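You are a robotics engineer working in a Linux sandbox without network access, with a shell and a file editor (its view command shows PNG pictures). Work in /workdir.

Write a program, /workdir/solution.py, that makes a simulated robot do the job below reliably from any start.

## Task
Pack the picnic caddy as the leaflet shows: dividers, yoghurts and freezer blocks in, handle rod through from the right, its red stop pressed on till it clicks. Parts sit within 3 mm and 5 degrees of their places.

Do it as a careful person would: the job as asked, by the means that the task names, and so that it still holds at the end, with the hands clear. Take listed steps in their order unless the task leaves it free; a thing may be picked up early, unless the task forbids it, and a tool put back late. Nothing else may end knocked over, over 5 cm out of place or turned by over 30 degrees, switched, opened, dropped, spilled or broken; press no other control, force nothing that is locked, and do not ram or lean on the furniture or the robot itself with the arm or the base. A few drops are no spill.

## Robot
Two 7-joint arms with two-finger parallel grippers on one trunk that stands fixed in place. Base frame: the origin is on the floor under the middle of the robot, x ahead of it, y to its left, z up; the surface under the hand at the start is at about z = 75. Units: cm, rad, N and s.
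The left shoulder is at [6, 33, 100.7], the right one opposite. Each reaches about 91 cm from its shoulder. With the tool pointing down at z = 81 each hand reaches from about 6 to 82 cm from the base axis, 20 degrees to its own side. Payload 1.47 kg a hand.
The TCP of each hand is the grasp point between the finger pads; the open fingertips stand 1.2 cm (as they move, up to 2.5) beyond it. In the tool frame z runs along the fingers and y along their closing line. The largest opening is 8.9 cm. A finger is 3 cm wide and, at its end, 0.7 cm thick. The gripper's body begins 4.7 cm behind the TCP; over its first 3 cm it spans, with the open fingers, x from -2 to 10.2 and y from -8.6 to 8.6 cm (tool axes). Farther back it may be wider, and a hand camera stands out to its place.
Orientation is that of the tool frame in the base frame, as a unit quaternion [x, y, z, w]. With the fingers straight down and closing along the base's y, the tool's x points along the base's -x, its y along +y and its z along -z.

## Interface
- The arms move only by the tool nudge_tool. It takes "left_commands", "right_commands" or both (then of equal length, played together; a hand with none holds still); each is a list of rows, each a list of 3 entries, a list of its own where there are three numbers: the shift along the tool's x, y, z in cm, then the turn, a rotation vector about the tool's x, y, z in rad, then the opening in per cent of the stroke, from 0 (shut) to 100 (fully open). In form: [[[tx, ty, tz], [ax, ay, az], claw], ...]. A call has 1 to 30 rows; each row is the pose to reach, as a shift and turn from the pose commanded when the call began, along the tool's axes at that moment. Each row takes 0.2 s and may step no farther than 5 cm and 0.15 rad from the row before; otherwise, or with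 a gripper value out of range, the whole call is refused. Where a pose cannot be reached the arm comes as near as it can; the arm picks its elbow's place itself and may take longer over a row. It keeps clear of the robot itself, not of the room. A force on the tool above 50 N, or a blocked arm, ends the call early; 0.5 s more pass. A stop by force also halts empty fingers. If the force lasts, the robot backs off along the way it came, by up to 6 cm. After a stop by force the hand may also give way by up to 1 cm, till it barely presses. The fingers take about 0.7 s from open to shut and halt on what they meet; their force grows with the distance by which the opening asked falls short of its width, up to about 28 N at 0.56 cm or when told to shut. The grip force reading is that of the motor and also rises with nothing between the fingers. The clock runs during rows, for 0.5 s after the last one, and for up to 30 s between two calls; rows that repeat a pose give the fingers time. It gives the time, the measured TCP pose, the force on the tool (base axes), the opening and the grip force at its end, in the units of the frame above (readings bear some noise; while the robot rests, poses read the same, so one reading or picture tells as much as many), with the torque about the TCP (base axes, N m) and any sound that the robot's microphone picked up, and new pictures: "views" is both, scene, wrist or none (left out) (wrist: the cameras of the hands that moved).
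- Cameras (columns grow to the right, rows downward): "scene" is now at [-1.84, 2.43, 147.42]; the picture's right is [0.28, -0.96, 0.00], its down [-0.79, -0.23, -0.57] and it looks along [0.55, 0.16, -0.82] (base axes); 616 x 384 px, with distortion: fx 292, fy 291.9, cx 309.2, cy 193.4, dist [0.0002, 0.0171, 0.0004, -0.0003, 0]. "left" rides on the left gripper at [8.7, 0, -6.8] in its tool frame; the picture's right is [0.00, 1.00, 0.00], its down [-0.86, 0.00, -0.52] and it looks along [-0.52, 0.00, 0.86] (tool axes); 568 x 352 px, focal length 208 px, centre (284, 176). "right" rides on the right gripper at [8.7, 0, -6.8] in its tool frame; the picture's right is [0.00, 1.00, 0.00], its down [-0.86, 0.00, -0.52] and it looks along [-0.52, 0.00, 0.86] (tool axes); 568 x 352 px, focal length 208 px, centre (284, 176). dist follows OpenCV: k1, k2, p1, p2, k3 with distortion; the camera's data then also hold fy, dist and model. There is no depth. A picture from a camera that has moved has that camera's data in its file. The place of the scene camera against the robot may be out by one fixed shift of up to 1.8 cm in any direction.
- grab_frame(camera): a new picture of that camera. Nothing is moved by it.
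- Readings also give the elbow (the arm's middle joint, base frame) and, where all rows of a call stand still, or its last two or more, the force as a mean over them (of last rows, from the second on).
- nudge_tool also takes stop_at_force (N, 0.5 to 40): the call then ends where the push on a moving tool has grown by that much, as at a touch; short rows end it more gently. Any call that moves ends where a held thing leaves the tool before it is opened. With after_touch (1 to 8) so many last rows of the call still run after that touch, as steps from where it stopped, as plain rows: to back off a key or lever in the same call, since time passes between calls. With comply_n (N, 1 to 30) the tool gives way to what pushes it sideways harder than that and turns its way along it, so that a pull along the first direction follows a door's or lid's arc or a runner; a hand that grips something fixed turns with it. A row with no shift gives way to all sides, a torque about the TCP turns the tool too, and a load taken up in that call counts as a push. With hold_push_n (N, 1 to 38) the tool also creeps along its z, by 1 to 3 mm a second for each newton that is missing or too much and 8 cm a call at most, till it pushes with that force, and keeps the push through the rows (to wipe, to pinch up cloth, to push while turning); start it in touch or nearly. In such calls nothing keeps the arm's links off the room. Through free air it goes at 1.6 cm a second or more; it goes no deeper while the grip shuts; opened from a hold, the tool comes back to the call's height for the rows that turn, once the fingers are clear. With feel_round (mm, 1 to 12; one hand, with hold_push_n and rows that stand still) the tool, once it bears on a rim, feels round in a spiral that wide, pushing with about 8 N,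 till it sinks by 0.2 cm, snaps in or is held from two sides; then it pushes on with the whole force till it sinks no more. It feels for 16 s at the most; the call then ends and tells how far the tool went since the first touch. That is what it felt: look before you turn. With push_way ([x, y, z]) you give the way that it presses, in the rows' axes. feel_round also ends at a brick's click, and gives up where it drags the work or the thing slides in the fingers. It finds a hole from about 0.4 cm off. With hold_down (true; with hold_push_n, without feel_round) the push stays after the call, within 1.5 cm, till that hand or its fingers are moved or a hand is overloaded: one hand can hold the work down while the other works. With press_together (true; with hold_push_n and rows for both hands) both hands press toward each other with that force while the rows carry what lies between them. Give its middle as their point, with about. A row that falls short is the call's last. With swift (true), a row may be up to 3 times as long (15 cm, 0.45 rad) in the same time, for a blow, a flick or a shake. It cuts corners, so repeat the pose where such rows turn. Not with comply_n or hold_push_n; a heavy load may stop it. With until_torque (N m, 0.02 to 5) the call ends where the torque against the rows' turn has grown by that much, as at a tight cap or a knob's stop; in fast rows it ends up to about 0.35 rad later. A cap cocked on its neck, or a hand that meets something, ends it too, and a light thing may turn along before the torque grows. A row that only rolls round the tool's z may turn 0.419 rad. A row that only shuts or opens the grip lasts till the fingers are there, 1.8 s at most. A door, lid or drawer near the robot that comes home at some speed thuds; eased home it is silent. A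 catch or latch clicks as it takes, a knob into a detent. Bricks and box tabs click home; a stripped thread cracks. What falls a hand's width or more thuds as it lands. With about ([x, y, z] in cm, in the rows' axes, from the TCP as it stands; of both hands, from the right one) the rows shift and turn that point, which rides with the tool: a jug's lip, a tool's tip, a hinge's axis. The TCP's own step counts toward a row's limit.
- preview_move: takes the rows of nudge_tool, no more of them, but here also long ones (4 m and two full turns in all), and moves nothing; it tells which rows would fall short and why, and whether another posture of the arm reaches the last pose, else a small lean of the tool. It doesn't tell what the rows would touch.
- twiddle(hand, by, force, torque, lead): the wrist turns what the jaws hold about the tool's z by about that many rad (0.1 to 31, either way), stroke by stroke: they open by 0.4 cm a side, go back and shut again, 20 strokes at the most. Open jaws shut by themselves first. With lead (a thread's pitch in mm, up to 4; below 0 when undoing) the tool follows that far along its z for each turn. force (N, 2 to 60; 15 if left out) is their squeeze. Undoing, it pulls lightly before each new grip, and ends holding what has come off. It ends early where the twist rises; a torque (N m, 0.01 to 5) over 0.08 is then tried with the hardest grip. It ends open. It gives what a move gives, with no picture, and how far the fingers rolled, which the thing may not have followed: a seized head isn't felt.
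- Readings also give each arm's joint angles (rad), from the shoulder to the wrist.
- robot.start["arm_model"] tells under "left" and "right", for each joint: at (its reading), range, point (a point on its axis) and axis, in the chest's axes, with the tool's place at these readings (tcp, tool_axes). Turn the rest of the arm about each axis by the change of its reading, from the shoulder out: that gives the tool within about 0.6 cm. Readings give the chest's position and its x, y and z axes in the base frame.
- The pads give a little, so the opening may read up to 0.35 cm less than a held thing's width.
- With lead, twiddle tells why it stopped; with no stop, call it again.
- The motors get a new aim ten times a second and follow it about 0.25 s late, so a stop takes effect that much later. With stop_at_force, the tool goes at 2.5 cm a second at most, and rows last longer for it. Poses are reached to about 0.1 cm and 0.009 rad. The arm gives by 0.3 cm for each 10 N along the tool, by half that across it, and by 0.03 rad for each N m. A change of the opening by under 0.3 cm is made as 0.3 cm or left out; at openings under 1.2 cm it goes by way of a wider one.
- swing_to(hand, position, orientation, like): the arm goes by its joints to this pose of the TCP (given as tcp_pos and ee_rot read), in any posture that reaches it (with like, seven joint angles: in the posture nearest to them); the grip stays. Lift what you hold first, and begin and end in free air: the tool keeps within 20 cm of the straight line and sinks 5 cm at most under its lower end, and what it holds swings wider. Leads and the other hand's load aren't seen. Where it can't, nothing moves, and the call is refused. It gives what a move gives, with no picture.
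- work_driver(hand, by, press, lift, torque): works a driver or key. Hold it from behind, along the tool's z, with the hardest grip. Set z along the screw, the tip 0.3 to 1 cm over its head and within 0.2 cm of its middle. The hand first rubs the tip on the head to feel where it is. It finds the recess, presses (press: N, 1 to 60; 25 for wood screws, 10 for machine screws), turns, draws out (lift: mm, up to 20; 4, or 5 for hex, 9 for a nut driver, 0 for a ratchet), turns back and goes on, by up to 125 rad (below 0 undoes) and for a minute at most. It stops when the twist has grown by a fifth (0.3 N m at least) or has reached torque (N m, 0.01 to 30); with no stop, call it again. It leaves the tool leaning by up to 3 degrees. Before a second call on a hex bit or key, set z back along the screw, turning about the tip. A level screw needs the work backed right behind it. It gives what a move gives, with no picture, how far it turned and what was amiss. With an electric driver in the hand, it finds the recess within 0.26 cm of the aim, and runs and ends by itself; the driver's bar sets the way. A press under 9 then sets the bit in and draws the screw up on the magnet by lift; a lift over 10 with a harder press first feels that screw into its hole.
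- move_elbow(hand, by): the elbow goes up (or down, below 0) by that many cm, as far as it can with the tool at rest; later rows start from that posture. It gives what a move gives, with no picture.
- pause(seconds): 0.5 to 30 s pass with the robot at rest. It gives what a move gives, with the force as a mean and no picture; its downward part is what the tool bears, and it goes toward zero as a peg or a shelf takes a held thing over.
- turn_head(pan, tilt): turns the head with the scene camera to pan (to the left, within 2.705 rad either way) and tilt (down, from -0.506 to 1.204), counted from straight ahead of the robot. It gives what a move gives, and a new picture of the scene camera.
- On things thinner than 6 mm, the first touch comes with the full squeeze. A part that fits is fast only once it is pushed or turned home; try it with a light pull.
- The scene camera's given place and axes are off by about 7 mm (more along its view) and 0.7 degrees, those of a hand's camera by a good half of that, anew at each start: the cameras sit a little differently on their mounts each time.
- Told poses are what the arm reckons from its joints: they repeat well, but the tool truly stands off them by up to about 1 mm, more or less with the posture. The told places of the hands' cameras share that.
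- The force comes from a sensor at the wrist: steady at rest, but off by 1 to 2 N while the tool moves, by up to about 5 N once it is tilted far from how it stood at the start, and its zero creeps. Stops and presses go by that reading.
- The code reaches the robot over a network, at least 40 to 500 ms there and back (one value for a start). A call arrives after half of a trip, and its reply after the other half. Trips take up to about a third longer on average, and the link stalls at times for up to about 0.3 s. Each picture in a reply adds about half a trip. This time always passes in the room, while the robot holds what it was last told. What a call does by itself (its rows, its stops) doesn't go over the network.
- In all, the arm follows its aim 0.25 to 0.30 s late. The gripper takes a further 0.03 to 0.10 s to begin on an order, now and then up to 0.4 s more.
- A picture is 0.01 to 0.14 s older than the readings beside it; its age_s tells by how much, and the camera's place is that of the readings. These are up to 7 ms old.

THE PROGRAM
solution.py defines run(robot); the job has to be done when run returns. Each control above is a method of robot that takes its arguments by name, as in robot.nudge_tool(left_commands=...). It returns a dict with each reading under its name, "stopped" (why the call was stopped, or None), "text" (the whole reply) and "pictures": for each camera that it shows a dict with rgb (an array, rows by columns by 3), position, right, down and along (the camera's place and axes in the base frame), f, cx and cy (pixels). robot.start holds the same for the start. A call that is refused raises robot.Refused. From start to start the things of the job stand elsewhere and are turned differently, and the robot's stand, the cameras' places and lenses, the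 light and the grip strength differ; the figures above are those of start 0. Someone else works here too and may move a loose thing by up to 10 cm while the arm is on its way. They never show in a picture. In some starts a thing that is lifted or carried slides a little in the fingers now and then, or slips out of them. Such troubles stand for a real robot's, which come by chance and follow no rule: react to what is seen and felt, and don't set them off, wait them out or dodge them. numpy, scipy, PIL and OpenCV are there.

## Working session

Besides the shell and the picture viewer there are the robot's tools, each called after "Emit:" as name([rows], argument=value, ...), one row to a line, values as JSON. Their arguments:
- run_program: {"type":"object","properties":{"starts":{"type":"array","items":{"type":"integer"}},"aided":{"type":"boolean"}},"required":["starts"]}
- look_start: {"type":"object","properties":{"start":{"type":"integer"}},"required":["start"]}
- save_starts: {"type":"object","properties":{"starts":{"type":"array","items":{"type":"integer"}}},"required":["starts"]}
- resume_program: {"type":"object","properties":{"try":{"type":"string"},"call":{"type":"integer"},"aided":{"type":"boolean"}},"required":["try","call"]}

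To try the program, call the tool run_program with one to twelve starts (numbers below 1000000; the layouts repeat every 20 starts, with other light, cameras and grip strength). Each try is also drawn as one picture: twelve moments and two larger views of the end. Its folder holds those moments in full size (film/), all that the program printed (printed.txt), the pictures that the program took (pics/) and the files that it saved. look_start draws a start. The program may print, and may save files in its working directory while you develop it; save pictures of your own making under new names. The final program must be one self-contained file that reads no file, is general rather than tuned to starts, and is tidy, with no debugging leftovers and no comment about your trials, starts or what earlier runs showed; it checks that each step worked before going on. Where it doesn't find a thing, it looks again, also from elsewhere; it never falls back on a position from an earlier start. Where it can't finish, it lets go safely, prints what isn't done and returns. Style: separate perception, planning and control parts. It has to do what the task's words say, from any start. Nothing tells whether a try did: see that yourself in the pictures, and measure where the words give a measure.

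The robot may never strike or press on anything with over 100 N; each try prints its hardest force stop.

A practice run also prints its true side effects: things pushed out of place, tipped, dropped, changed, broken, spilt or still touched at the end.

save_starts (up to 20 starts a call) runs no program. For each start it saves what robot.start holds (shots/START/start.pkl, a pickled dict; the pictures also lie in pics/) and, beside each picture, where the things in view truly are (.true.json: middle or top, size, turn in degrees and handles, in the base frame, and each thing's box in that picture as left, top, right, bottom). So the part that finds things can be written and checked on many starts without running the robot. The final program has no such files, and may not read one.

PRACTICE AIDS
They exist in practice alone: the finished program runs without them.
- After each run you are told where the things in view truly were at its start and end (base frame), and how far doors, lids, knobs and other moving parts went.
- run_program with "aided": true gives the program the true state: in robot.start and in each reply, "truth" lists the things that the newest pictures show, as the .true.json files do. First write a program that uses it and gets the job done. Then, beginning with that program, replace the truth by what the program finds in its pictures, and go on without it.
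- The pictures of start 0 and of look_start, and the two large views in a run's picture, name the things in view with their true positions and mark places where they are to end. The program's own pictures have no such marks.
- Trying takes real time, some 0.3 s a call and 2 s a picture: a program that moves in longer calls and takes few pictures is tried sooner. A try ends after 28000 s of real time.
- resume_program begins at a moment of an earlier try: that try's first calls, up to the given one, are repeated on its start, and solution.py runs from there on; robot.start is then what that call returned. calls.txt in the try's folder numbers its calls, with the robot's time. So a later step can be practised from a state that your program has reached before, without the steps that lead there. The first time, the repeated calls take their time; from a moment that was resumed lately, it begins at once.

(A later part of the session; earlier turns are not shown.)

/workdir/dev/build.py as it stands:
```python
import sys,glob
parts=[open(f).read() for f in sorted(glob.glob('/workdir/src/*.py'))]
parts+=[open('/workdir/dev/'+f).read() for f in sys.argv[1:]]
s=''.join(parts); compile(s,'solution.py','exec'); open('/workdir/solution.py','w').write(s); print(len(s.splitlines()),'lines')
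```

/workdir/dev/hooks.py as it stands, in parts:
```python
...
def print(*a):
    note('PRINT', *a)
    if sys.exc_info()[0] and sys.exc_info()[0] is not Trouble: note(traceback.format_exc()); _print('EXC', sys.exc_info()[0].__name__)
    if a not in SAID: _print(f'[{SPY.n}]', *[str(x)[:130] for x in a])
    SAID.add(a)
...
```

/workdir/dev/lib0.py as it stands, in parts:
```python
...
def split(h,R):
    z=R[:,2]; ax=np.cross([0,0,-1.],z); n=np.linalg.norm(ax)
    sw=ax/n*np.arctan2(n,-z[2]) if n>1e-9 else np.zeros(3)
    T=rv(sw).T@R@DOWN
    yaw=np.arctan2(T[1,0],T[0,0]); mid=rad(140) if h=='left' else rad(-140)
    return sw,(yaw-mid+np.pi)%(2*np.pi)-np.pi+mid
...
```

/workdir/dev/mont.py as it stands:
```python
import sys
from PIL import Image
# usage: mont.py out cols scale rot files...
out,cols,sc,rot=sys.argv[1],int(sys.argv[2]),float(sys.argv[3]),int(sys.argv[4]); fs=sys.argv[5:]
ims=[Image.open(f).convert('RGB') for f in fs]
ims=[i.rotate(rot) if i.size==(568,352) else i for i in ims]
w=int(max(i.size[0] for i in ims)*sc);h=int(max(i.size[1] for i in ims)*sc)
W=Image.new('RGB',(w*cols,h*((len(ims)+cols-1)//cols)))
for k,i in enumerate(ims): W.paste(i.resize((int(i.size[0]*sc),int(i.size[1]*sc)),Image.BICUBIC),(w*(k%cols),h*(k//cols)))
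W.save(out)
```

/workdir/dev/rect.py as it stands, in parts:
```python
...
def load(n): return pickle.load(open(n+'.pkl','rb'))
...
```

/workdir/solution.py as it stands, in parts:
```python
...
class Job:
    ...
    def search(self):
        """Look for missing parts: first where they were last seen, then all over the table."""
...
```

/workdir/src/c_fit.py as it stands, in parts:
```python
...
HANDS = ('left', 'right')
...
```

View /workdir/m0.png

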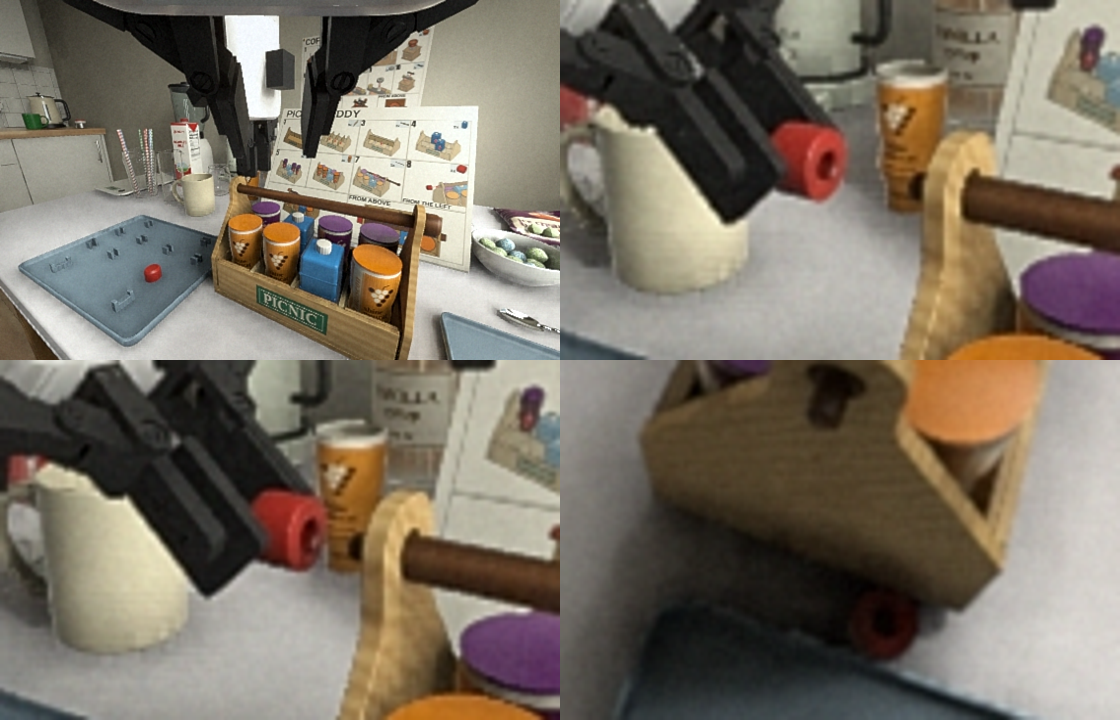

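Emit:
run_program(starts=[1014,1016,1017], aided=true)

```text
start 1014: the program ran to its end; ended at 1024 s after 460 calls; force stops 0; side effects: none; picture: runs/051_start1014/film.png
truly, at the start (base frame, cm): wooden picnic caddy middle [39.8, 7.1, 82.8], turned -90.0 degrees; short divider middle [35.8, 44.9, 77.8], turned -87.0 degrees; short divider middle [36.4, 30.1, 77.8], turned -87.0 degrees; short divider middle [30.8, 44.7, 77.8], turned -87.0 degrees; long divider middle [40.9, 37.7, 77.8], turned -87.0 degrees; handle rod middle [25.7, 37.1, 77.0], turned -72.0 degrees; sealed grape yoghurt middle [38.2, -12.7, 80.3], turned -92.0 degrees; sealed grape yoghurt middle [38.0, -20.3, 80.3], turned -92.0 degrees; sealed grape yoghurt middle [37.7, -27.9, 80.3], turned -92.0 degrees; blue freezer block middle [37.5, -35.5, 80.2], turned -92.0 degrees; sealed orange yoghurt middle [29.0, -12.4, 80.3], turned -92.0 degrees; sealed orange yoghurt middle [28.8, -20.0, 80.3], turned -92.0 degrees; sealed orange yoghurt middle [28.5, -27.6, 80.3], turned -92.0 degrees; blue freezer block middle [28.3, -35.2, 80.2], turned -92.0 degrees; red end stop middle [31.1, 29.9, 76.3], turned -87.0 degrees; right caddy tray middle [33.2, -23.9, 75.6], turned -92.0 degrees
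truly, at the end (base frame, cm): wooden picnic caddy middle [39.8, 7.2, 82.8], turned -90.0 degrees; short divider middle [39.8, 12.9, 78.1], turned 0.0 degrees; short divider middle [39.8, 7.2, 78.1], turned 0.0 degrees; short divider middle [39.8, 1.5, 78.1], turned 0.0 degrees; long divider middle [39.8, 7.2, 78.1], turned -90.0 degrees; handle rod middle [39.8, 7.0, 88.9], turned 179.0 degrees; sealed grape yoghurt middle [42.7, 15.8, 80.6], turned -91.0 degrees; sealed grape yoghurt middle [42.7, 4.4, 80.6], turned -90.0 degrees; sealed grape yoghurt middle [42.7, -1.3, 80.6], turned -90.0 degrees; blue freezer block middle [42.8, 10.1, 80.5], turned -94.0 degrees; sealed orange yoghurt middle [37.0, 15.6, 80.6], turned -90.0 degrees; sealed orange yoghurt middle [37.0, 10.0, 80.6], turned -91.0 degrees; sealed orange yoghurt middle [37.1, -1.3, 80.6], turned -90.0 degrees; blue freezer block middle [37.0, 4.5, 80.5], turned -90.0 degrees; red end stop middle [39.8, 20.2, 88.9], turned 0.0 degrees; mug middle [52.0, 44.5, 79.7], turned 110.0 degrees
[460] The caddy is packed.
calls 460 clock 1024

start 1016: the program ran to its end; ended at 958 s after 498 calls; force stops 0; side effects: none; picture: runs/051_start1016/film.png
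truly, at the start (base frame, cm): wooden picnic caddy middle [40.9, 15.4, 82.8], turned 95.0 degrees; short divider middle [35.7, 54.3, 77.8], turned -89.0 degrees; short divider middle [35.9, 39.5, 77.8], turned -89.0 degrees; short divider middle [30.7, 54.2, 77.8], turned -89.0 degrees; long divider middle [40.6, 46.9, 77.8], turned -89.0 degrees; handle rod middle [25.4, 46.7, 77.0], turned -73.0 degrees; sealed grape yoghurt middle [37.5, -4.6, 80.3], turned -89.0 degrees; sealed grape yoghurt middle [37.6, -12.2, 80.3], turned -89.0 degrees; sealed grape yoghurt middle [37.8, -19.8, 80.3], turned -89.0 degrees; blue freezer block middle [38.0, -27.4, 80.2], turned -89.0 degrees; sealed orange yoghurt middle [28.3, -4.8, 80.3], turned -89.0 degrees; sealed orange yoghurt middle [28.4, -12.4, 80.3], turned -89.0 degrees; sealed orange yoghurt middle [28.6, -20.0, 80.3], turned -89.0 degrees; blue freezer block middle [28.8, -27.6, 80.2], turned -89.0 degrees; red end stop middle [30.5, 39.4, 76.3], turned -89.0 degrees; bar spoon middle [47.5, -21.0, 75.4], turned 88.0 degrees
truly, at the end (base frame, cm): wooden picnic caddy middle [43.2, 14.6, 82.8], turned -89.0 degrees; short divider middle [43.1, 20.2, 78.1], turned 1.0 degrees; short divider middle [43.3, 8.9, 78.1], turned 1.0 degrees; short divider middle [43.2, 14.6, 78.1], turned -179.0 degrees; long divider middle [43.2, 14.6, 78.1], turned 91.0 degrees; handle rod middle [43.2, 14.4, 88.9], turned 1.0 degrees; sealed grape yoghurt middle [46.0, 23.0, 80.6], turned -89.0 degrees; sealed grape yoghurt middle [46.1, 11.9, 80.6], turned -89.0 degrees; sealed grape yoghurt middle [46.3, 6.1, 80.6], turned -89.0 degrees; blue freezer block middle [46.0, 17.3, 80.5], turned -89.0 degrees; sealed orange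 yoghurt middle [40.3, 23.0, 80.6], turned -90.0 degrees; sealed orange yoghurt middle [40.4, 17.3, 80.6], turned -90.0 degrees; sealed orange yoghurt middle [40.6, 6.1, 80.6], turned -89.0 degrees; blue freezer block middle [40.4, 11.8, 80.5], turned -88.0 degrees; red end stop middle [43.0, 27.6, 88.9], turned 1.0 degrees; mug middle [52.0, 54.5, 79.7], turned 110.0 degrees
[30] turn the label to the front: the caddy is not where it was
[498] The caddy is packed.
calls 498 clock 958

start 1017: the program ran to its end; ended at 925 s after 449 calls; force stops 0; side effects: none; picture: runs/051_start1017/film.png
truly, at the start (base frame, cm): wooden picnic caddy middle [48.2, 6.0, 82.8], turned -76.0 degrees; short divider middle [40.4, 44.5, 77.8], turned -89.0 degrees; short divider middle [40.7, 29.7, 77.8], turned -89.0 degrees; short divider middle [35.4, 44.4, 77.8], turned -89.0 degrees; long divider middle [45.4, 37.2, 77.8], turned -89.0 degrees; handle rod middle [30.2, 36.9, 77.0], turned -73.0 degrees; sealed grape yoghurt middle [43.8, -13.2, 80.3], turned -90.0 degrees; sealed grape yoghurt middle [43.8, -20.8, 80.3], turned -90.0 degrees; sealed grape yoghurt middle [43.8, -28.4, 80.3], turned -90.0 degrees; blue freezer block middle [43.7, -36.0, 80.2], turned -90.0 degrees; sealed orange yoghurt middle [34.6, -13.1, 80.3], turned -90.0 degrees; sealed orange yoghurt middle [34.6, -20.7, 80.3], turned -90.0 degrees; sealed orange yoghurt middle [34.6, -28.3, 80.3], turned -90.0 degrees; blue freezer block middle [34.5, -35.9, 80.2], turned -90.0 degrees; red end stop middle [35.3, 29.6, 76.3], turned -89.0 degrees; right caddy tray middle [39.2, -24.6, 75.6], turned -90.0 degrees
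truly, at the end (base frame, cm): wooden picnic caddy middle [44.6, 5.8, 82.8], turned -88.0 degrees; short divider middle [44.6, 5.8, 78.1], turned 2.0 degrees; short divider middle [44.4, 11.5, 78.1], turned 2.0 degrees; short divider middle [44.8, 0.1, 78.1], turned 2.0 degrees; long divider middle [44.6, 5.9, 78.1], turned -88.0 degrees; handle rod middle [44.6, 5.7, 88.9], turned 2.0 degrees; sealed grape yoghurt middle [47.1, 14.5, 80.6], turned -88.0 degrees; sealed grape yoghurt middle [47.5, 3.1, 80.6], turned -88.0 degrees; sealed grape yoghurt middle [47.7, -2.5, 80.6], turned -88.0 degrees; blue freezer block middle [47.5, 8.8, 80.5], turned -89.0 degrees; sealed orange yoghurt middle [41.4, 14.1, 80.6], turned -87.0 degrees; sealed orange yoghurt middle [41.6, 8.6, 80.6], turned -89.0 degrees; sealed orange yoghurt middle [42.1, -2.7, 80.6], turned -88.0 degrees; blue freezer block middle [41.8, 2.9, 80.5], turned -88.0 degrees; red end stop middle [44.1, 18.9, 88.9], turned 2.0 degrees; left caddy tray middle [37.3, 37.0, 75.9], turned -89.0 degrees
[449] The caddy is packed.
calls 449 clock 925
```

```bash
cd /workdir; ls runs/050_start1017/film runs/050_start1016/film | tr '\n' ' '; ls runs/050_start1017/pics | grep png | sed -n 60,110p | tr '\n' ' '; sed -n 1,20p src/b_kit.py; sed -n 50,95p src/b_kit.py; sed -n 115,160p src/b_kit.py
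```

```text
runs/050_start1016/film: 00_0s.png 01_41s.png 02_96s.png 03_153s.png 04_228s.png 05_326s.png 06_455s.png 07_631s.png 08_820s.png 09_908s.png 10_921s.png 11_951s.png  runs/050_start1017/film: 00_0s.png 01_47s.png 02_105s.png 03_169s.png 04_238s.png 05_386s.png 06_521s.png 07_588s.png 08_664s.png 09_783s.png 10_855s.png 11_940s.png 183_right.png 190_left.png 191_right.png 195_right.png 203_right.png 210_right.png 214_right.png 222_right.png 228_right.png 234_left.png 240_left.png 248_left.png 254_right.png 261_scene.png 262_left.png 263_right.png 267_left.png 269_left.png 271_left.png 274_left.png 280_right.png 288_right.png 291_left.png 292_right.png 299_right.png 300_scene.png 301_left.png 302_right.png 303_scene.png 304_left.png 305_right.png 306_scene.png 307_left.png 308_right.png 309_scene.png 310_left.png 311_right.png 312_scene.png 313_left.png 314_right.png 315_scene.png 316_left.png 317_right.png 318_scene.png 319_left.png 320_right.png 321_scene.png 322_left.png 323_right.png 332_left.png 339_left.png 
# ======================================================================================
# The kit and the gripper
# ======================================================================================
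# The caddy's frame lies on the table under its middle: x to the right and y to the back,
# for someone who faces its label. Every part's frame lies in the part's middle.

CADDY_HALF_LENGTH, CADDY_HALF_WIDTH = 12.14, 6.24
GABLE_INSIDE, WALL_INSIDE, LINER = 11.49, 5.75, 0.3
WALL_TOP, FLOOR_TOP = 5.48, 0.7
GROOVE_WIDTH, GROOVES = 0.6, (-5.68, 0.0, 5.68)
HOLE_HEIGHT, HOLE_RADIUS, CADDY_HEIGHT = 14.04, 0.74, 15.8
DIVIDER_HEIGHT, DIVIDER_THICKNESS = 4.8, 0.5
ROD_TIP, ROD_SHOULDER, ROD_NECK, ROD_END = -13.5, -12.4, 12.1, 13.5
CAP_FOOT, CAP_WIDTH = 3.97, 1.76
TABLE_TOP, TRAY_FLOOR, TRAY_RIM, ROD_CRADLE = 75.0, 0.4, 1.2, 0.48


def caddy_shape():
    half, wide, slot = CADDY_HALF_LENGTH, CADDY_HALF_WIDTH, GROOVE_WIDTH / 2
    outline = [(15 - 1.2 * (1 - c), 10.5 - 1.2 * (1 - s)) for c, s, _ in ring(1, 0, 12)[:4]]
    floor = [(i * x, j * y, z) for x, y in outline for i in (-1, 1) for j in (-1, 1) for z in (0, TRAY_FLOOR)]
    rims = [box((-14, 14), (s * 10.1, s * 10.5), (0, TRAY_RIM)) for s in (-1, 1)]
    rims += [box((s * 14.6, s * 15), (-9.5, 9.5), (0, TRAY_RIM)) for s in (-1, 1)]
    return Shape([floor] + rims, 1.0)


def clips_shape():
    """What holds the dividers and the rod on the left tray."""
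    clips = [(x, 3.2, 0.65) for x in (-11.1, -3.7, 3.7, 11.1)] + [(x, -1.8, 0.65) for x in (-11.1, -3.7)]
    clips += [(x, y, half) for x in (-8.4, 8.4) for y, half in ((8.0, 0.65), (-7.2, 1.15))]
    return Shape([box((x - 0.7, x + 0.7), (y - half, y + half), (0, 2.0)) for x, y, half in clips], 0.7)


def yoghurt_shape(*radii):
    return turned_shape(list(zip(radii, (-4.9, -3.65, -1.65, -0.3, 1.5, 3.4, 4.9))), (0, 6), 0.4)


SHAPES = {
    'caddy': caddy_shape(),
    'tray': tray_shape(),
    'clips': clips_shape(),
    'backdrop': Shape([box((-80, 80), (22.0, 26), (0, 18)), box((-80, 80), (25.5, 45), (0, 28))], 20),
    'leeway': Shape([box((-CADDY_HALF_LENGTH - 8, CADDY_HALF_LENGTH + 8), (-10, 10), (0, CADDY_HEIGHT))], 20),
    'short divider': divider_shape(11.4, (0.0,), 1),
    'long divider': divider_shape(22.8, GROOVES, -1),
    'freezer block': Shape([blunt_box((-2.17, 2.17), (-2.17, 2.17), (-4.85, CAP_FOOT), 0.24),
                            np.vstack([ring(CAP_WIDTH / 2, z, 12) for z in (3.9, 4.85)])], 0.45),
    'grape yoghurt': yoghurt_shape(1.69, 1.83, 2.21, 2.16, 2.28, 2.3, 2.35),
    'orange yoghurt': yoghurt_shape(1.7, 1.85, 2.24, 2.18, 2.33, 2.39, 2.36),
    'rod': turned_shape([(0.3, ROD_TIP), (0.41, ROD_TIP + 0.12), (0.41, ROD_SHOULDER), (0.55, ROD_SHOULDER),
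                         (0.675, ROD_SHOULDER + 0.13), (0.675, ROD_NECK), (1.125, ROD_NECK),
                         (1.125, ROD_END - 0.35), (0.8, ROD_END)], (0, 1, 4, 6, 7, 8), 0.3),
    'stop': turned_shape([(1.15, -0.9), (1.15, 0.62), (0.87, 0.9)], (0, 1, 2), 0.2),
}

WIDTHS = {'caddy': 0.8, 'short divider': 0.5, 'long divider': 0.5, 'freezer block': 4.34,
          'grape yoghurt': 4.48, 'orange yoghurt': 4.65, 'rod': 1.35, 'stop': 2.3}
COUNTS = {'orange yoghurt': 3, 'grape yoghurt': 3, 'freezer block': 2, 'long divider': 1, 'short divider': 3,
          'rod': 1, 'stop': 1}


def cell(kind, column, row):
    return shift(5.68 * (column - 2.5), 2.84 * row, FLOOR_TOP - SHAPES[kind].low[2])


FULL_OPENING = 8.89
PAD_HALF_WIDTH, PAD_THICKNESS, PAD_LENGTH = 1.5, 0.65, 3.8
PAD_MIDDLE = 1.6 * Z
CAMERA_PLACE = np.array([8.7, 0, -6.8])


def fingertip(opening):
    """How far the fingertips stand beyond the TCP; they swing on links."""
    return float(np.sqrt(5.5 ** 2 - (opening / 2 - 0.9) ** 2) - 2.95)


def gripper_corners(opening):
    """The gripper in its tool frame: the two pads first, the camera last."""
    half, tip = opening / 2, fingertip(opening)
    knuckle, knuckle_z = np.interp(opening, (0, 2.5, 5.2, 8.9), (5.1, 5.9, 6.9, 8.3)), -3.7 - 0.35 * opening
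    pads, links = [], []
    for s in (-1, 1):
        pads.append(box((-PAD_HALF_WIDTH, PAD_HALF_WIDTH), (s * half, s * (half + PAD_THICKNESS)),
                        (tip - PAD_LENGTH, tip)))
        links.append(box((-0.85, 0.85), (s * (half + 0.3), s * (half + 1.3)), (tip - 4.5, tip - 1.0)))
        outline = [(half + 0.3, tip - 3.8), (half + 1.7, tip - 3.8), (knuckle, knuckle_z),
                   (4.5, -8.5), (1.5, -8.5), (0.9 + 0.3 * half, -4.7)]
        links.append([(x, s * y, z) for y, z in outline for x in (-1.3, 1.3)])
    body = np.vstack([box((-2.3, 2.9), (-5, 5), (-4.7,)), box((-3.6, 3.6), (-5, 5), (-11, -16))])
    return pads + links + [body, box((-5.5, -2), (-2, 2), (-7.5, -12)), box((6.5, 10.2), (-2, 2), (-6.2, -9.5))]


WRIST = box((-4.5, 4.5), (-4.5, 4.5), (-16, -28))


@lru_cache(None)
def gripper_shape(opening):
    """The gripper with the wrist behind it."""
    return Shape(gripper_corners(opening) + [WRIST], 0.5)


def arm_solids(tool, opening, elbow, with_camera):
    """A gripper and the forearm that leads to it, in the tool frame."""
    forearm = np.vstack([joint + box(*[(-6, 6)] * 3) for joint in (-25 * Z, apply(inverse(tool), elbow))])
    return Solids(gripper_corners(opening)[:None if with_camera else -1] + [WRIST, forearm])
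```

View /workdir/runs/050_start1017/film.png

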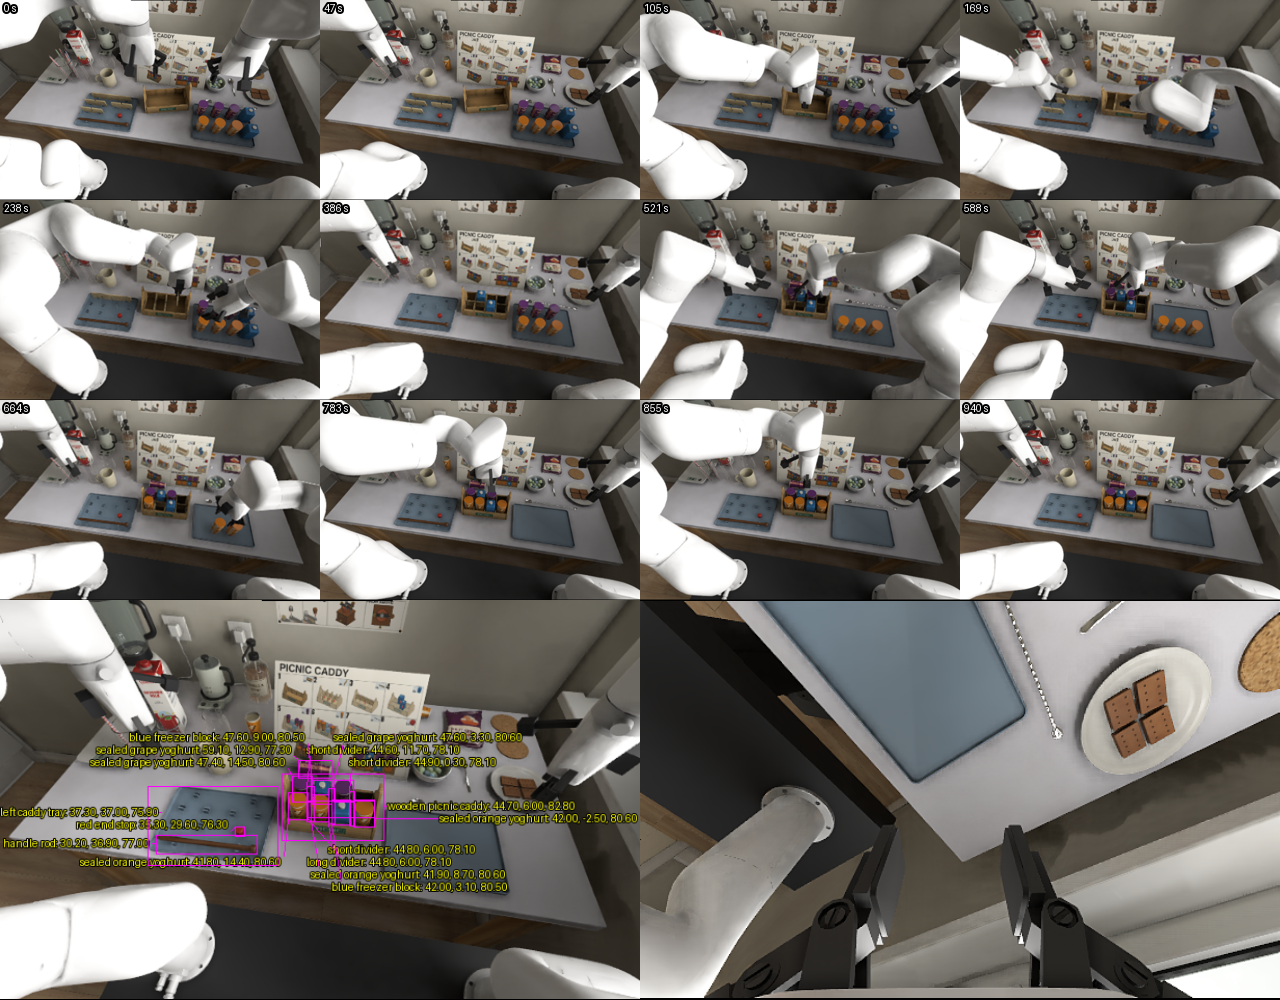

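```bash
cd /workdir; P=runs/050_start1017/pics; F=runs/050_start1016/film; python dev/mont.py m0.png 3 0.85 180 $P/263_right.png $P/267_left.png $P/269_left.png $P/271_left.png $P/274_left.png $P/291_left.png $F/08_820s.png $F/09_908s.png $F/11_951s.png; python - <<'E'
import json
for s in (17,0,5):
    T=json.load(open(f'/workdir/shots/{s}/pics/000_scene.true.json'))['things']
    print(s,[(t['name'],t.get('centre') or t.get('top'),t.get('size'),t.get('yaw'),t.get('tilt')) for t in T if not any(k in t['name'] for k in ('divider','sealed','block','rod','stop'))][:40 if s==17 else 0])
E
```

```text
17 [('wooden picnic caddy', [48.2, 6.0, 82.8], [24.3, 12.5, 15.7], -76.0, 0), ('right caddy tray', [39.2, -24.6, 75.6], [30.0, 21.0, 1.2], -90.0, 0)]
0 []
5 []
```

View /workdir/m0.png

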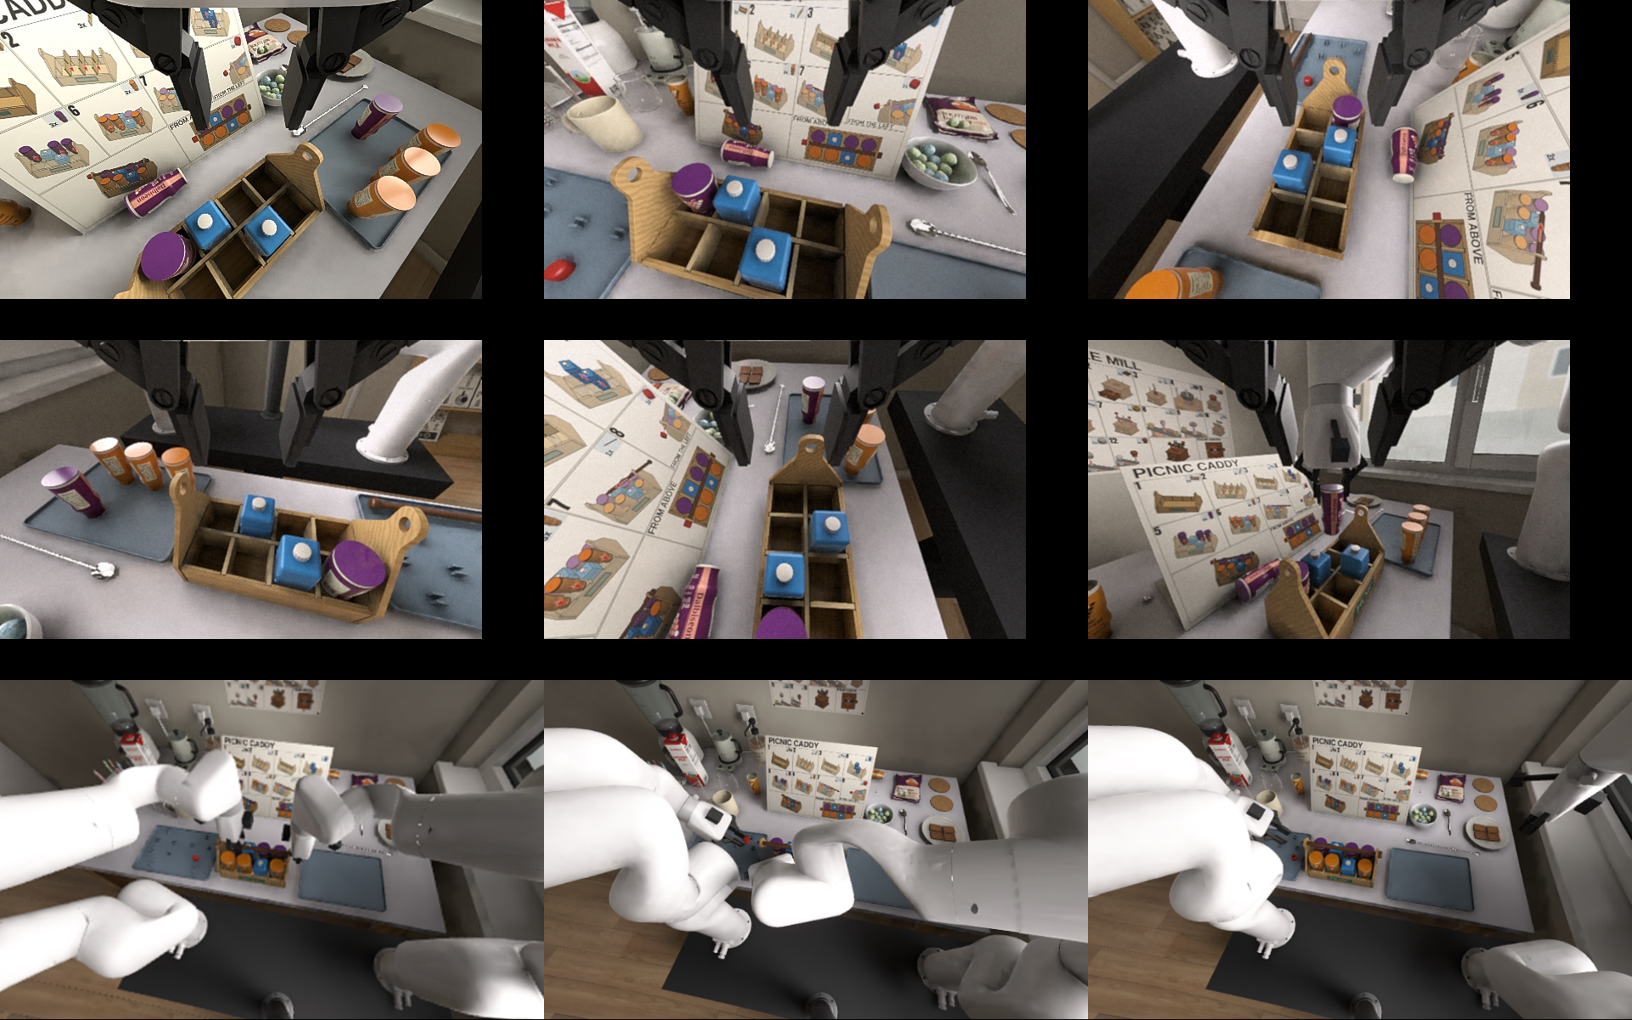

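```bash
cd /workdir; python - <<'E'
import glob,re,collections,os
n=collections.Counter()
for d in sorted(glob.glob('runs/0*_start*')):
    r=int(d[5:8])
    if r<17 or not os.path.exists(d+'/printed.txt'): continue
    s=open(d+'/solution.py').read() if os.path.exists(d+'/solution.py') else ''
    if 'emulated' in s or 'from.cfg' in s: continue
    t=open(d+'/printed.txt').read(); n[r]+=1
    m=[l for l in t.splitlines() if re.search('slipped|left the tool',l)]
    if m or 'is packed' not in t: print(d[5:], 'OK ' if 'is packed' in t else 'FAIL', len(m), (m or t.splitlines() or [''])[0][:95])
print(n)
E
```

```text
017_start0 FAIL 0 [209] put in the freezer block: the arms are in each other's way
017_start1 FAIL 0 [158] put in the freezer block: the arms are in each other's way
017_start14 FAIL 0 [323] thread the rod: the arms are in each other's way
017_start2 FAIL 1 <run_path>.Trouble: the right hand fell short by 4.2 cm (stopped in row 7 (right hand): the hel
017_start3 FAIL 0 [143] put in the freezer block: the arms are in each other's way
017_start5 FAIL 1 <run_path>.Trouble: the right hand fell short by 2.5 cm (stopped in row 6 (right hand): the hel
019_start3 FAIL 0 [434] press the stop on: the left hand does not meet the end of the handle
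020_start27 FAIL 2 [231] put in the grape yoghurt: the left hand fell short by 12.9 cm (stopped in row 7 (left han
020_start29 OK  1 [237] put in the orange yoghurt: the left hand fell short by 36.8 cm (stopped in row 4 (left ha
027_start100 OK  3 [34] turn the label to the front: the left hand fell short by 2.5 cm (stopped in row 17 (left h
027_start114 FAIL 0 [418] put in all yoghurts and freezer blocks: the fingers met something on their way to the ora
029_start124 FAIL 0 Traceback (most recent call last):
030_start124 FAIL 0 [2.693, -0.529, -2.215, 1.765, -0.546, 1.129, 2.243] [0.756, -0.274, -0.71, 2.042, -0.183, 1.31
031_start124 FAIL 0 [2.693, -0.529, -2.215, 1.765, -0.546, 1.129, 2.243] [0.756, -0.274, -0.71, 2.042, -0.183, 1.31
032_start157 FAIL 0 [26] find the kit: the two trays were not found
038_start266 OK  1 [33] turn the label to the front: the left hand fell short by 0.1 cm (stopped in row 5 (left ha
038_start272 OK  1 [383] thread the rod: the left hand fell short by 0.1 cm (stopped in row 5 (left hand): the hel
038_start276 OK  2 [91] put in the short divider: the left hand fell short by 39.1 cm (stopped in row 5 (left hand
038_start282 OK  1 [302] put in the orange yoghurt: the left hand fell short by 31.4 cm (stopped in row 6 (left ha
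042_start1006 FAIL 1 put in the short divider: the left hand fell short by 43.5 cm (stopped in row 4 (left hand): th
043_start1006 OK  2 [268] put in the orange yoghurt: the right hand fell short by 36.7 cm (stopped in row 5 (right 
050_start1014 FAIL 0 press the stop on: the left hand does not meet the end of the handle
050_start1016 FAIL 0 turn the label to the front: the caddy is not where it was
050_start1017 FAIL 1 put in the grape yoghurt: the right hand fell short by 0.8 cm (stopped in row 12 (right hand): 
Counter({50: 12, 32: 9, 27: 8, 38: 8, 42: 7, 17: 6, 19: 6, 20: 6, 28: 6, 41: 5, 22: 4, 51: 3, 18: 2, 29: 1, 30: 1, 31: 1, 43: 1})
```

```bash
cd /workdir; sed -n 476,504p runs/050_start1014/calls.txt | tr '\n' ';'; grep -n -A22 "STEP press the stop" runs/051_start1014/notes.txt | cut -c1-200; cat > dev/t_peek.py <<'E'

def run(robot):
    s = robot.start
    for h in HANDS: print(h, s[h + '_tcp_pos'], s[h + '_opening'], s[h + '_wrist_force'], s[h + '_elbow'], s[h + '_joint angles'])
    print(s.get('stopped'), s.get('heard'))
    seen = {}
    for c in ('scene', 'left', 'right'):
        for t in robot.grab_frame(camera=c).get('truth') or []:
            if any(k in t['name'] for k in ('stop', 'rod', 'picnic')): seen[t['name']] = t
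    for t in seen.values(): print(t['name'], t['centre'], t['yaw'], t['tilt'])
E
python dev/build.py t_peek.py
```

```text
476 968.6 s nudge_tool;477 968.7 s grab_frame;478 968.9 s grab_frame;479 971.1 s nudge_tool;480 975.1 s nudge_tool;481 978.7 s nudge_tool;482 983.4 s nudge_tool;483 986.5 s nudge_tool;484 991.1 s nudge_tool;485 991.3 s grab_frame;486 991.5 s grab_frame;487 993.3 s nudge_tool;488 993.4 s grab_frame;489 993.6 s grab_frame;490 995.5 s nudge_tool;491 995.6 s grab_frame;492 995.8 s grab_frame;493 997.4 s nudge_tool;494 1001.5 s nudge_tool;495 1002.8 s nudge_tool;496 1004.6 s nudge_tool;497 1006.2 s nudge_tool;498 1009.1 s nudge_tool;499 1010.3 s move_elbow;500 1013.2 s nudge_tool;501 1018.6 s nudge_tool;502 1020.1 s nudge_tool;503 1021.5 s nudge_tool;504 1021.7 s grab_frame;196:404 898 STEP press the stop on
197-404 898   plan stop 0.89 left [31.04 30.07 76.25] tool z [ 0.12 -0.7  -0.71] grip [-0.13  0.73  2.4 ] yaw 100 open 4.0 0.1s
198-411 917   see l | stop s0.91 d0.09/0.0 err[-0.02  0.11 -0.05] tilt 0
199-413 920   feel left 7 False short [ 0.1   0.02 -0.02] [-0.4  0.9  0.4]
200-414 922   grip left stop asked 0 got 2.28 27.9
201-421 937   see l+r | caddy s0.99 d0.08/0.1 err[ 0.   -0.01  0.06] tilt 0 | stop@l s0.94 d0.04/0.3 err[-0.05  0.05  0.11] tilt 90
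202-424 939   see l+r | caddy s1.00 d0.01/0.0 err[ 0.01 -0.    0.06] tilt 0 | stop@l s0.87 d0.03/0.2 err[-0.02  0.01  0.11] tilt 90
203-430 961   feel right 2.5 True short [-0.01 -0.68 -0.05] [-0.3  0.2 -0.7]
204-432 961   see l+r | caddy s1.00 d0.02/0.1 err[0.   0.01 0.06] tilt 0 | stop@l s0.87 d0.02/0.0 err[-0.03  0.01  0.11] tilt 90
205-435 963   see l+r | caddy s0.96 d0.02/0.0 err[0.   0.03 0.06] tilt 0 | stop@l s0.93 d0.04/0.0 err[-0.07  0.03  0.12] tilt 90
206-436 969   feel left 6 True short [0.09 1.04 0.02] [-0.6  1.7  0.7]
207-436 969   rest stop in caddy [-13.1    0.08  14.  ] [-1.  0.  0.] 0.93
208-443 985   feel left 2.5 True short [0.04 0.59 0.  ] [0.5 1.1 0.6]
209-444 986   both 0.15 [0.1 3.1 0.8] [ 0.  -2.1 -0.5] [39.8  22.69 90.04] [39.71 -8.09 90.01] False
210-445 987   both 0.15 [-0.4  7.7  1.7] [-0.5 -6.4  0.6] [39.8  22.68 90.04] [39.71 -8.08 90.01] False
211-446 988   both 0.15 [-0.6 10.1  1.9] [-2.6 -8.9  1.9] [39.8  22.68 90.04] [39.73 -8.06 90.01] False
212-447 990    ! nudge_tool heard: snap | heard: snap
213-447 990   both 0.15 [ 0.2 14.7  3.3] [ -3.2 -11.    2.9] [39.78 22.67 90.08] [39.72 -7.98 90.01] True
214-448 992   both -1.8 [0.4 0.1 0.3] [-0.2  0.6 -1.1] [39.83 23.93 90.03] [39.78 -9.31 90.02] True
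215-448 992 STEP check the result
216-458 1014   see l+l+l+l | caddy s0.97 d0.08/0.1 err[0.07 0.07 0.08] tilt 0
217-458 1014   see l+l+l+l | orange yoghurt s0.98 d0.02/0.1 err[0.1  0.07 0.04] tilt 0 | orange yoghurt s0.96 d0.01/0.1 err[0.15 0.07 0.06] tilt 0 | orange yoghurt s0.93 d0.01/0.0 err[0.06 0.11 0.07] 
218-460 1024 PRINT The caddy is packed.
2572 lines
```

Emit:
resume_program(try="050_start1014", call=494, aided=true)

```text
start 1014: the program ran to its end; ended at 1002 s after 3 calls; force stops 0; side effects: pc stop is still touched; picture: runs/052_start1014/film.png
truly, at the start (base frame, cm): wooden picnic caddy middle [39.8, 7.1, 82.8], turned -90.0 degrees; short divider middle [35.8, 44.9, 77.8], turned -87.0 degrees; short divider middle [36.4, 30.1, 77.8], turned -87.0 degrees; short divider middle [30.8, 44.7, 77.8], turned -87.0 degrees; long divider middle [40.9, 37.7, 77.8], turned -87.0 degrees; handle rod middle [25.7, 37.1, 77.0], turned -72.0 degrees; sealed grape yoghurt middle [38.2, -12.7, 80.3], turned -92.0 degrees; sealed grape yoghurt middle [38.0, -20.3, 80.3], turned -92.0 degrees; sealed grape yoghurt middle [37.7, -27.9, 80.3], turned -92.0 degrees; blue freezer block middle [37.5, -35.5, 80.2], turned -92.0 degrees; sealed orange yoghurt middle [29.0, -12.4, 80.3], turned -92.0 degrees; sealed orange yoghurt middle [28.8, -20.0, 80.3], turned -92.0 degrees; sealed orange yoghurt middle [28.5, -27.6, 80.3], turned -92.0 degrees; blue freezer block middle [28.3, -35.2, 80.2], turned -92.0 degrees; red end stop middle [31.1, 29.9, 76.3], turned -87.0 degrees; right caddy tray middle [33.2, -23.9, 75.6], turned -92.0 degrees
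truly, at the end (base frame, cm): wooden picnic caddy middle [39.9, 7.5, 82.8], turned -90.0 degrees; short divider middle [39.9, 13.2, 78.1], turned 0.0 degrees; short divider middle [39.9, 7.5, 78.1], turned -180.0 degrees; short divider middle [39.9, 1.8, 78.1], turned 0.0 degrees; long divider middle [39.9, 7.4, 78.1], turned -90.0 degrees; handle rod middle [39.9, 7.2, 89.0], turned -114.0 degrees; sealed grape yoghurt middle [42.8, 16.0, 80.6], turned -90.0 degrees; sealed grape yoghurt middle [42.7, 4.6, 80.6], turned -84.0 degrees; sealed grape yoghurt middle [42.8, -1.0, 80.6], turned -90.0 degrees; blue freezer block middle [42.7, 10.3, 80.5], turned -90.0 degrees; sealed orange yoghurt middle [37.1, 16.0, 80.6], turned -89.0 degrees; sealed orange yoghurt middle [37.2, 10.3, 80.6], turned -90.0 degrees; sealed orange yoghurt middle [37.1, -1.0, 80.6], turned -86.0 degrees; blue freezer block middle [37.1, 4.7, 80.5], turned -89.0 degrees; red end stop middle [39.9, 20.9, 88.9], turned -52.0 degrees; left caddy tray middle [33.0, 37.4, 75.9], turned -87.0 degrees
left [39.79, 23.4, 89.45] 2.28 [-0.6, 1.2, 0.7] [7.49, 32.3, 130.4] [-0.476, -0.138, 0.258, 2.573, 0.99, 1.216, 0.73]
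right [39.81, -7.8, 90.0] 0.0 [-0.1, 0.8, -1.2] [7.62, -30.02, 130.3] [0.056, -0.089, 0.578, 2.328, 0.059, 0.887, 2.166]
stopped in row 17 (left hand): the force on the tool changed by as much as was asked; the commanded pose now lies on the row's line, as far along as the tool got None
wooden picnic caddy [39.9, 7.5, 82.8] -90.0 0
handle rod [39.9, 7.2, 89.0] -113.0 90
red end stop [39.9, 20.9, 88.9] -52.0 101
```

```bash
cd /workdir; python - <<'E'
import glob,re,os,numpy as np
out=[]
for d in sorted(glob.glob('runs/0*_start*')):
    if int(d[5:8])<19 or not os.path.exists(d+'/notes.txt') or not os.path.exists(d+'/log.txt'): continue
    N=open(d+'/notes.txt').read(); 
    if 'STEP press the stop' not in N: continue
    N=N[N.index('STEP press the stop'):]
    L={int(l.split()[0]):l for l in open(d+'/log.txt')}
    def tcp(n,h):
        for k in range(n,0,-1):
            m=re.search(r"\('%s', \d+, (\[[^\]]*\])"%h,L.get(k,''))
            if m: return np.array(eval(m[1]))
    s=[]
    for m in re.finditer(r'(\d+) \d+   feel left (6|2.5) (\w+)',N):
        n=int(m[1]); s.append(f"{m[2]}{m[3][0]} {np.linalg.norm((tcp(n,'L')-tcp(n,'R'))[:2])-(2.4 if m[2]=='6' else 2.4)-28.5:.2f}")
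    b=re.findall(r'both 0.15 \[([^\]]*)\]',N); r=re.search(r'rest stop in caddy \[ *(\S+)',N)
    print(d[5:8]+d[14:],*s,r and r[1],'F',round(np.linalg.norm(np.array(b[-1].split(),float))) if b else '',end=' | ')
E
python - <<'E'
from PIL import Image
import glob
f=sorted(glob.glob('/workdir/runs/052_start1014/pics/*.png')); print(f)
W=Image.new('RGB',(1200,450))
W.paste(Image.open([x for x in f if 'scene' in x][-1]).crop((215,115,295,175)).resize((600,450),Image.BICUBIC),(0,0))
W.paste(Image.open([x for x in f if 'left' in x][-1]).crop((224,180,344,270)).rotate(180).resize((600,450),Image.BICUBIC),(600,0))
W.save('/workdir/m0.png')
E
```

```text
0190 6F -0.30 2.5T -0.22 -13.12 F 22 | 0192 6F -0.38 2.5T -0.26 -13.12 F 16 | 0193 6F 0.21 2.5F -1.04 -12.99 F  | 0194 6F 0.21 2.5T -0.35 -13.03 F 15 | 0195 6F -0.43 2.5T -0.33 -13.16 F 12 | 0196 6F -0.29 2.5T -0.25 -13.17 F 14 | 02028 6T -0.36 2.5T -0.37 -13.07 F 24 | 02029 6T -0.49 2.5T -0.48 -13.07 F 22 | 02030 6T -0.32 2.5T -0.40 -12.94 F 32 | 02031 6T -0.45 2.5T -0.37 -13.12 F 9 | 02032 6T -0.41 2.5T -0.32 -13.13 F 20 | 02235 6T -0.41 2.5T -0.39 -13.04 F 10 | 02242 6T -0.41 2.5T -0.40 -13.06 F 24 | 02244 6T -0.50 2.5T -0.38 -13.07 F 20 | 02247 6T -0.43 2.5T -0.54 -13.13 F 11 | 02348 6T -0.44 2.5T -0.43 -13.03 F 26 | 02349 6T -0.37 2.5T -0.39 -13.11 F 2 | 02646 6T -0.58 2.5T -0.55 -12.99 F 24 | 02659 6T -0.49 2.5T -0.50 -13.01 F 29 | 027100 6T -0.42 2.5T -0.49 -13.1 F 19 | 027103 6T -0.36 2.5T -0.40 -13.07 F 23 | 027105 6T -0.39 2.5T -0.40 -13.08 F 16 | 027106 6T -0.29 2.5T -0.40 -13.05 F 34 | 027111 6T -0.46 2.5T -0.43 -13.06 F 19 | 027116 6T -0.14 2.5T -0.31 -13.07 F 21 | 027118 6T -0.24 2.5T -0.40 -13.01 F 16 | 028121 6T -0.55 2.5T -0.49 -13.09 F 26 | 028122 6T -0.41 2.5T -0.39 -13.02 F 17 | 028124 6T -0.50 2.5T -0.46 -13.03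 F 19 | 028127 6T -0.39 2.5T -0.35 -13.1 F 8 | 028129 6T -0.49 2.5T -0.43 -13.08 F 20 | 028134 6T -0.30 2.5T -0.36 -12.69 F 24 | 032142 6T -0.48 2.5T -0.43 -12.92 F 22 | 032144 6T -0.40 2.5T -0.43 -13.1 F 16 | 032148 6T -0.43 2.5T -0.45 -13.03 F 13 | 032150 6T -0.41 2.5T -0.44 -13.06 F 17 | 032152 6T -0.40 2.5T -0.43 -13.1 F 15 | 032153 6T -0.31 2.5T -0.39 -12.92 F 18 | 032155 6T -0.46 2.5T -0.44 -13.09 F 16 | 032159 6T -0.34 2.5T -0.32 -13.11 F 31 | 038157 6T -0.43 2.5T -0.41 -12.8 F 14 | 038200 6T -0.41 2.5T -0.35 -13.06 F 18 | 038208 6T -0.44 2.5T -0.38 -13.09 F 13 | 038216 6T -0.42 2.5T -0.44 -13.04 F 20 | 038266 6T -0.47 2.5T -0.38 -13.1 F 32 | 038272 6T -0.31 2.5T -0.37 -13.08 F 26 | 038276 6T -0.43 2.5T -0.42 -13.04 F 30 | 038282 6F -0.51 6F -0.52 6T -0.51 2.5T -0.42 -12.46 F 19 | 040272 6T -0.29 2.5T -0.33 -13.1 F 20 | 0431006 6T -0.42 2.5T -0.42 -13.05 F 25 | 0492005 6T -0.35 2.5T -0.36 -12.93 F 22 | 0511014 6T -0.33 2.5T -0.32 -13.1 F 15 | 0511016 6T -0.43 2.5T -0.37 -13.13 F 15 | 0511017 6T -0.38 2.5T -0.38 -13.14 F 27 | ['/workdir/runs/052_start1014/pics/545_scene.png', '/workdir/runs/052_start1014/pics/546_left.png', '/workdir/runs/052_start1014/pics/547_right.png']
```

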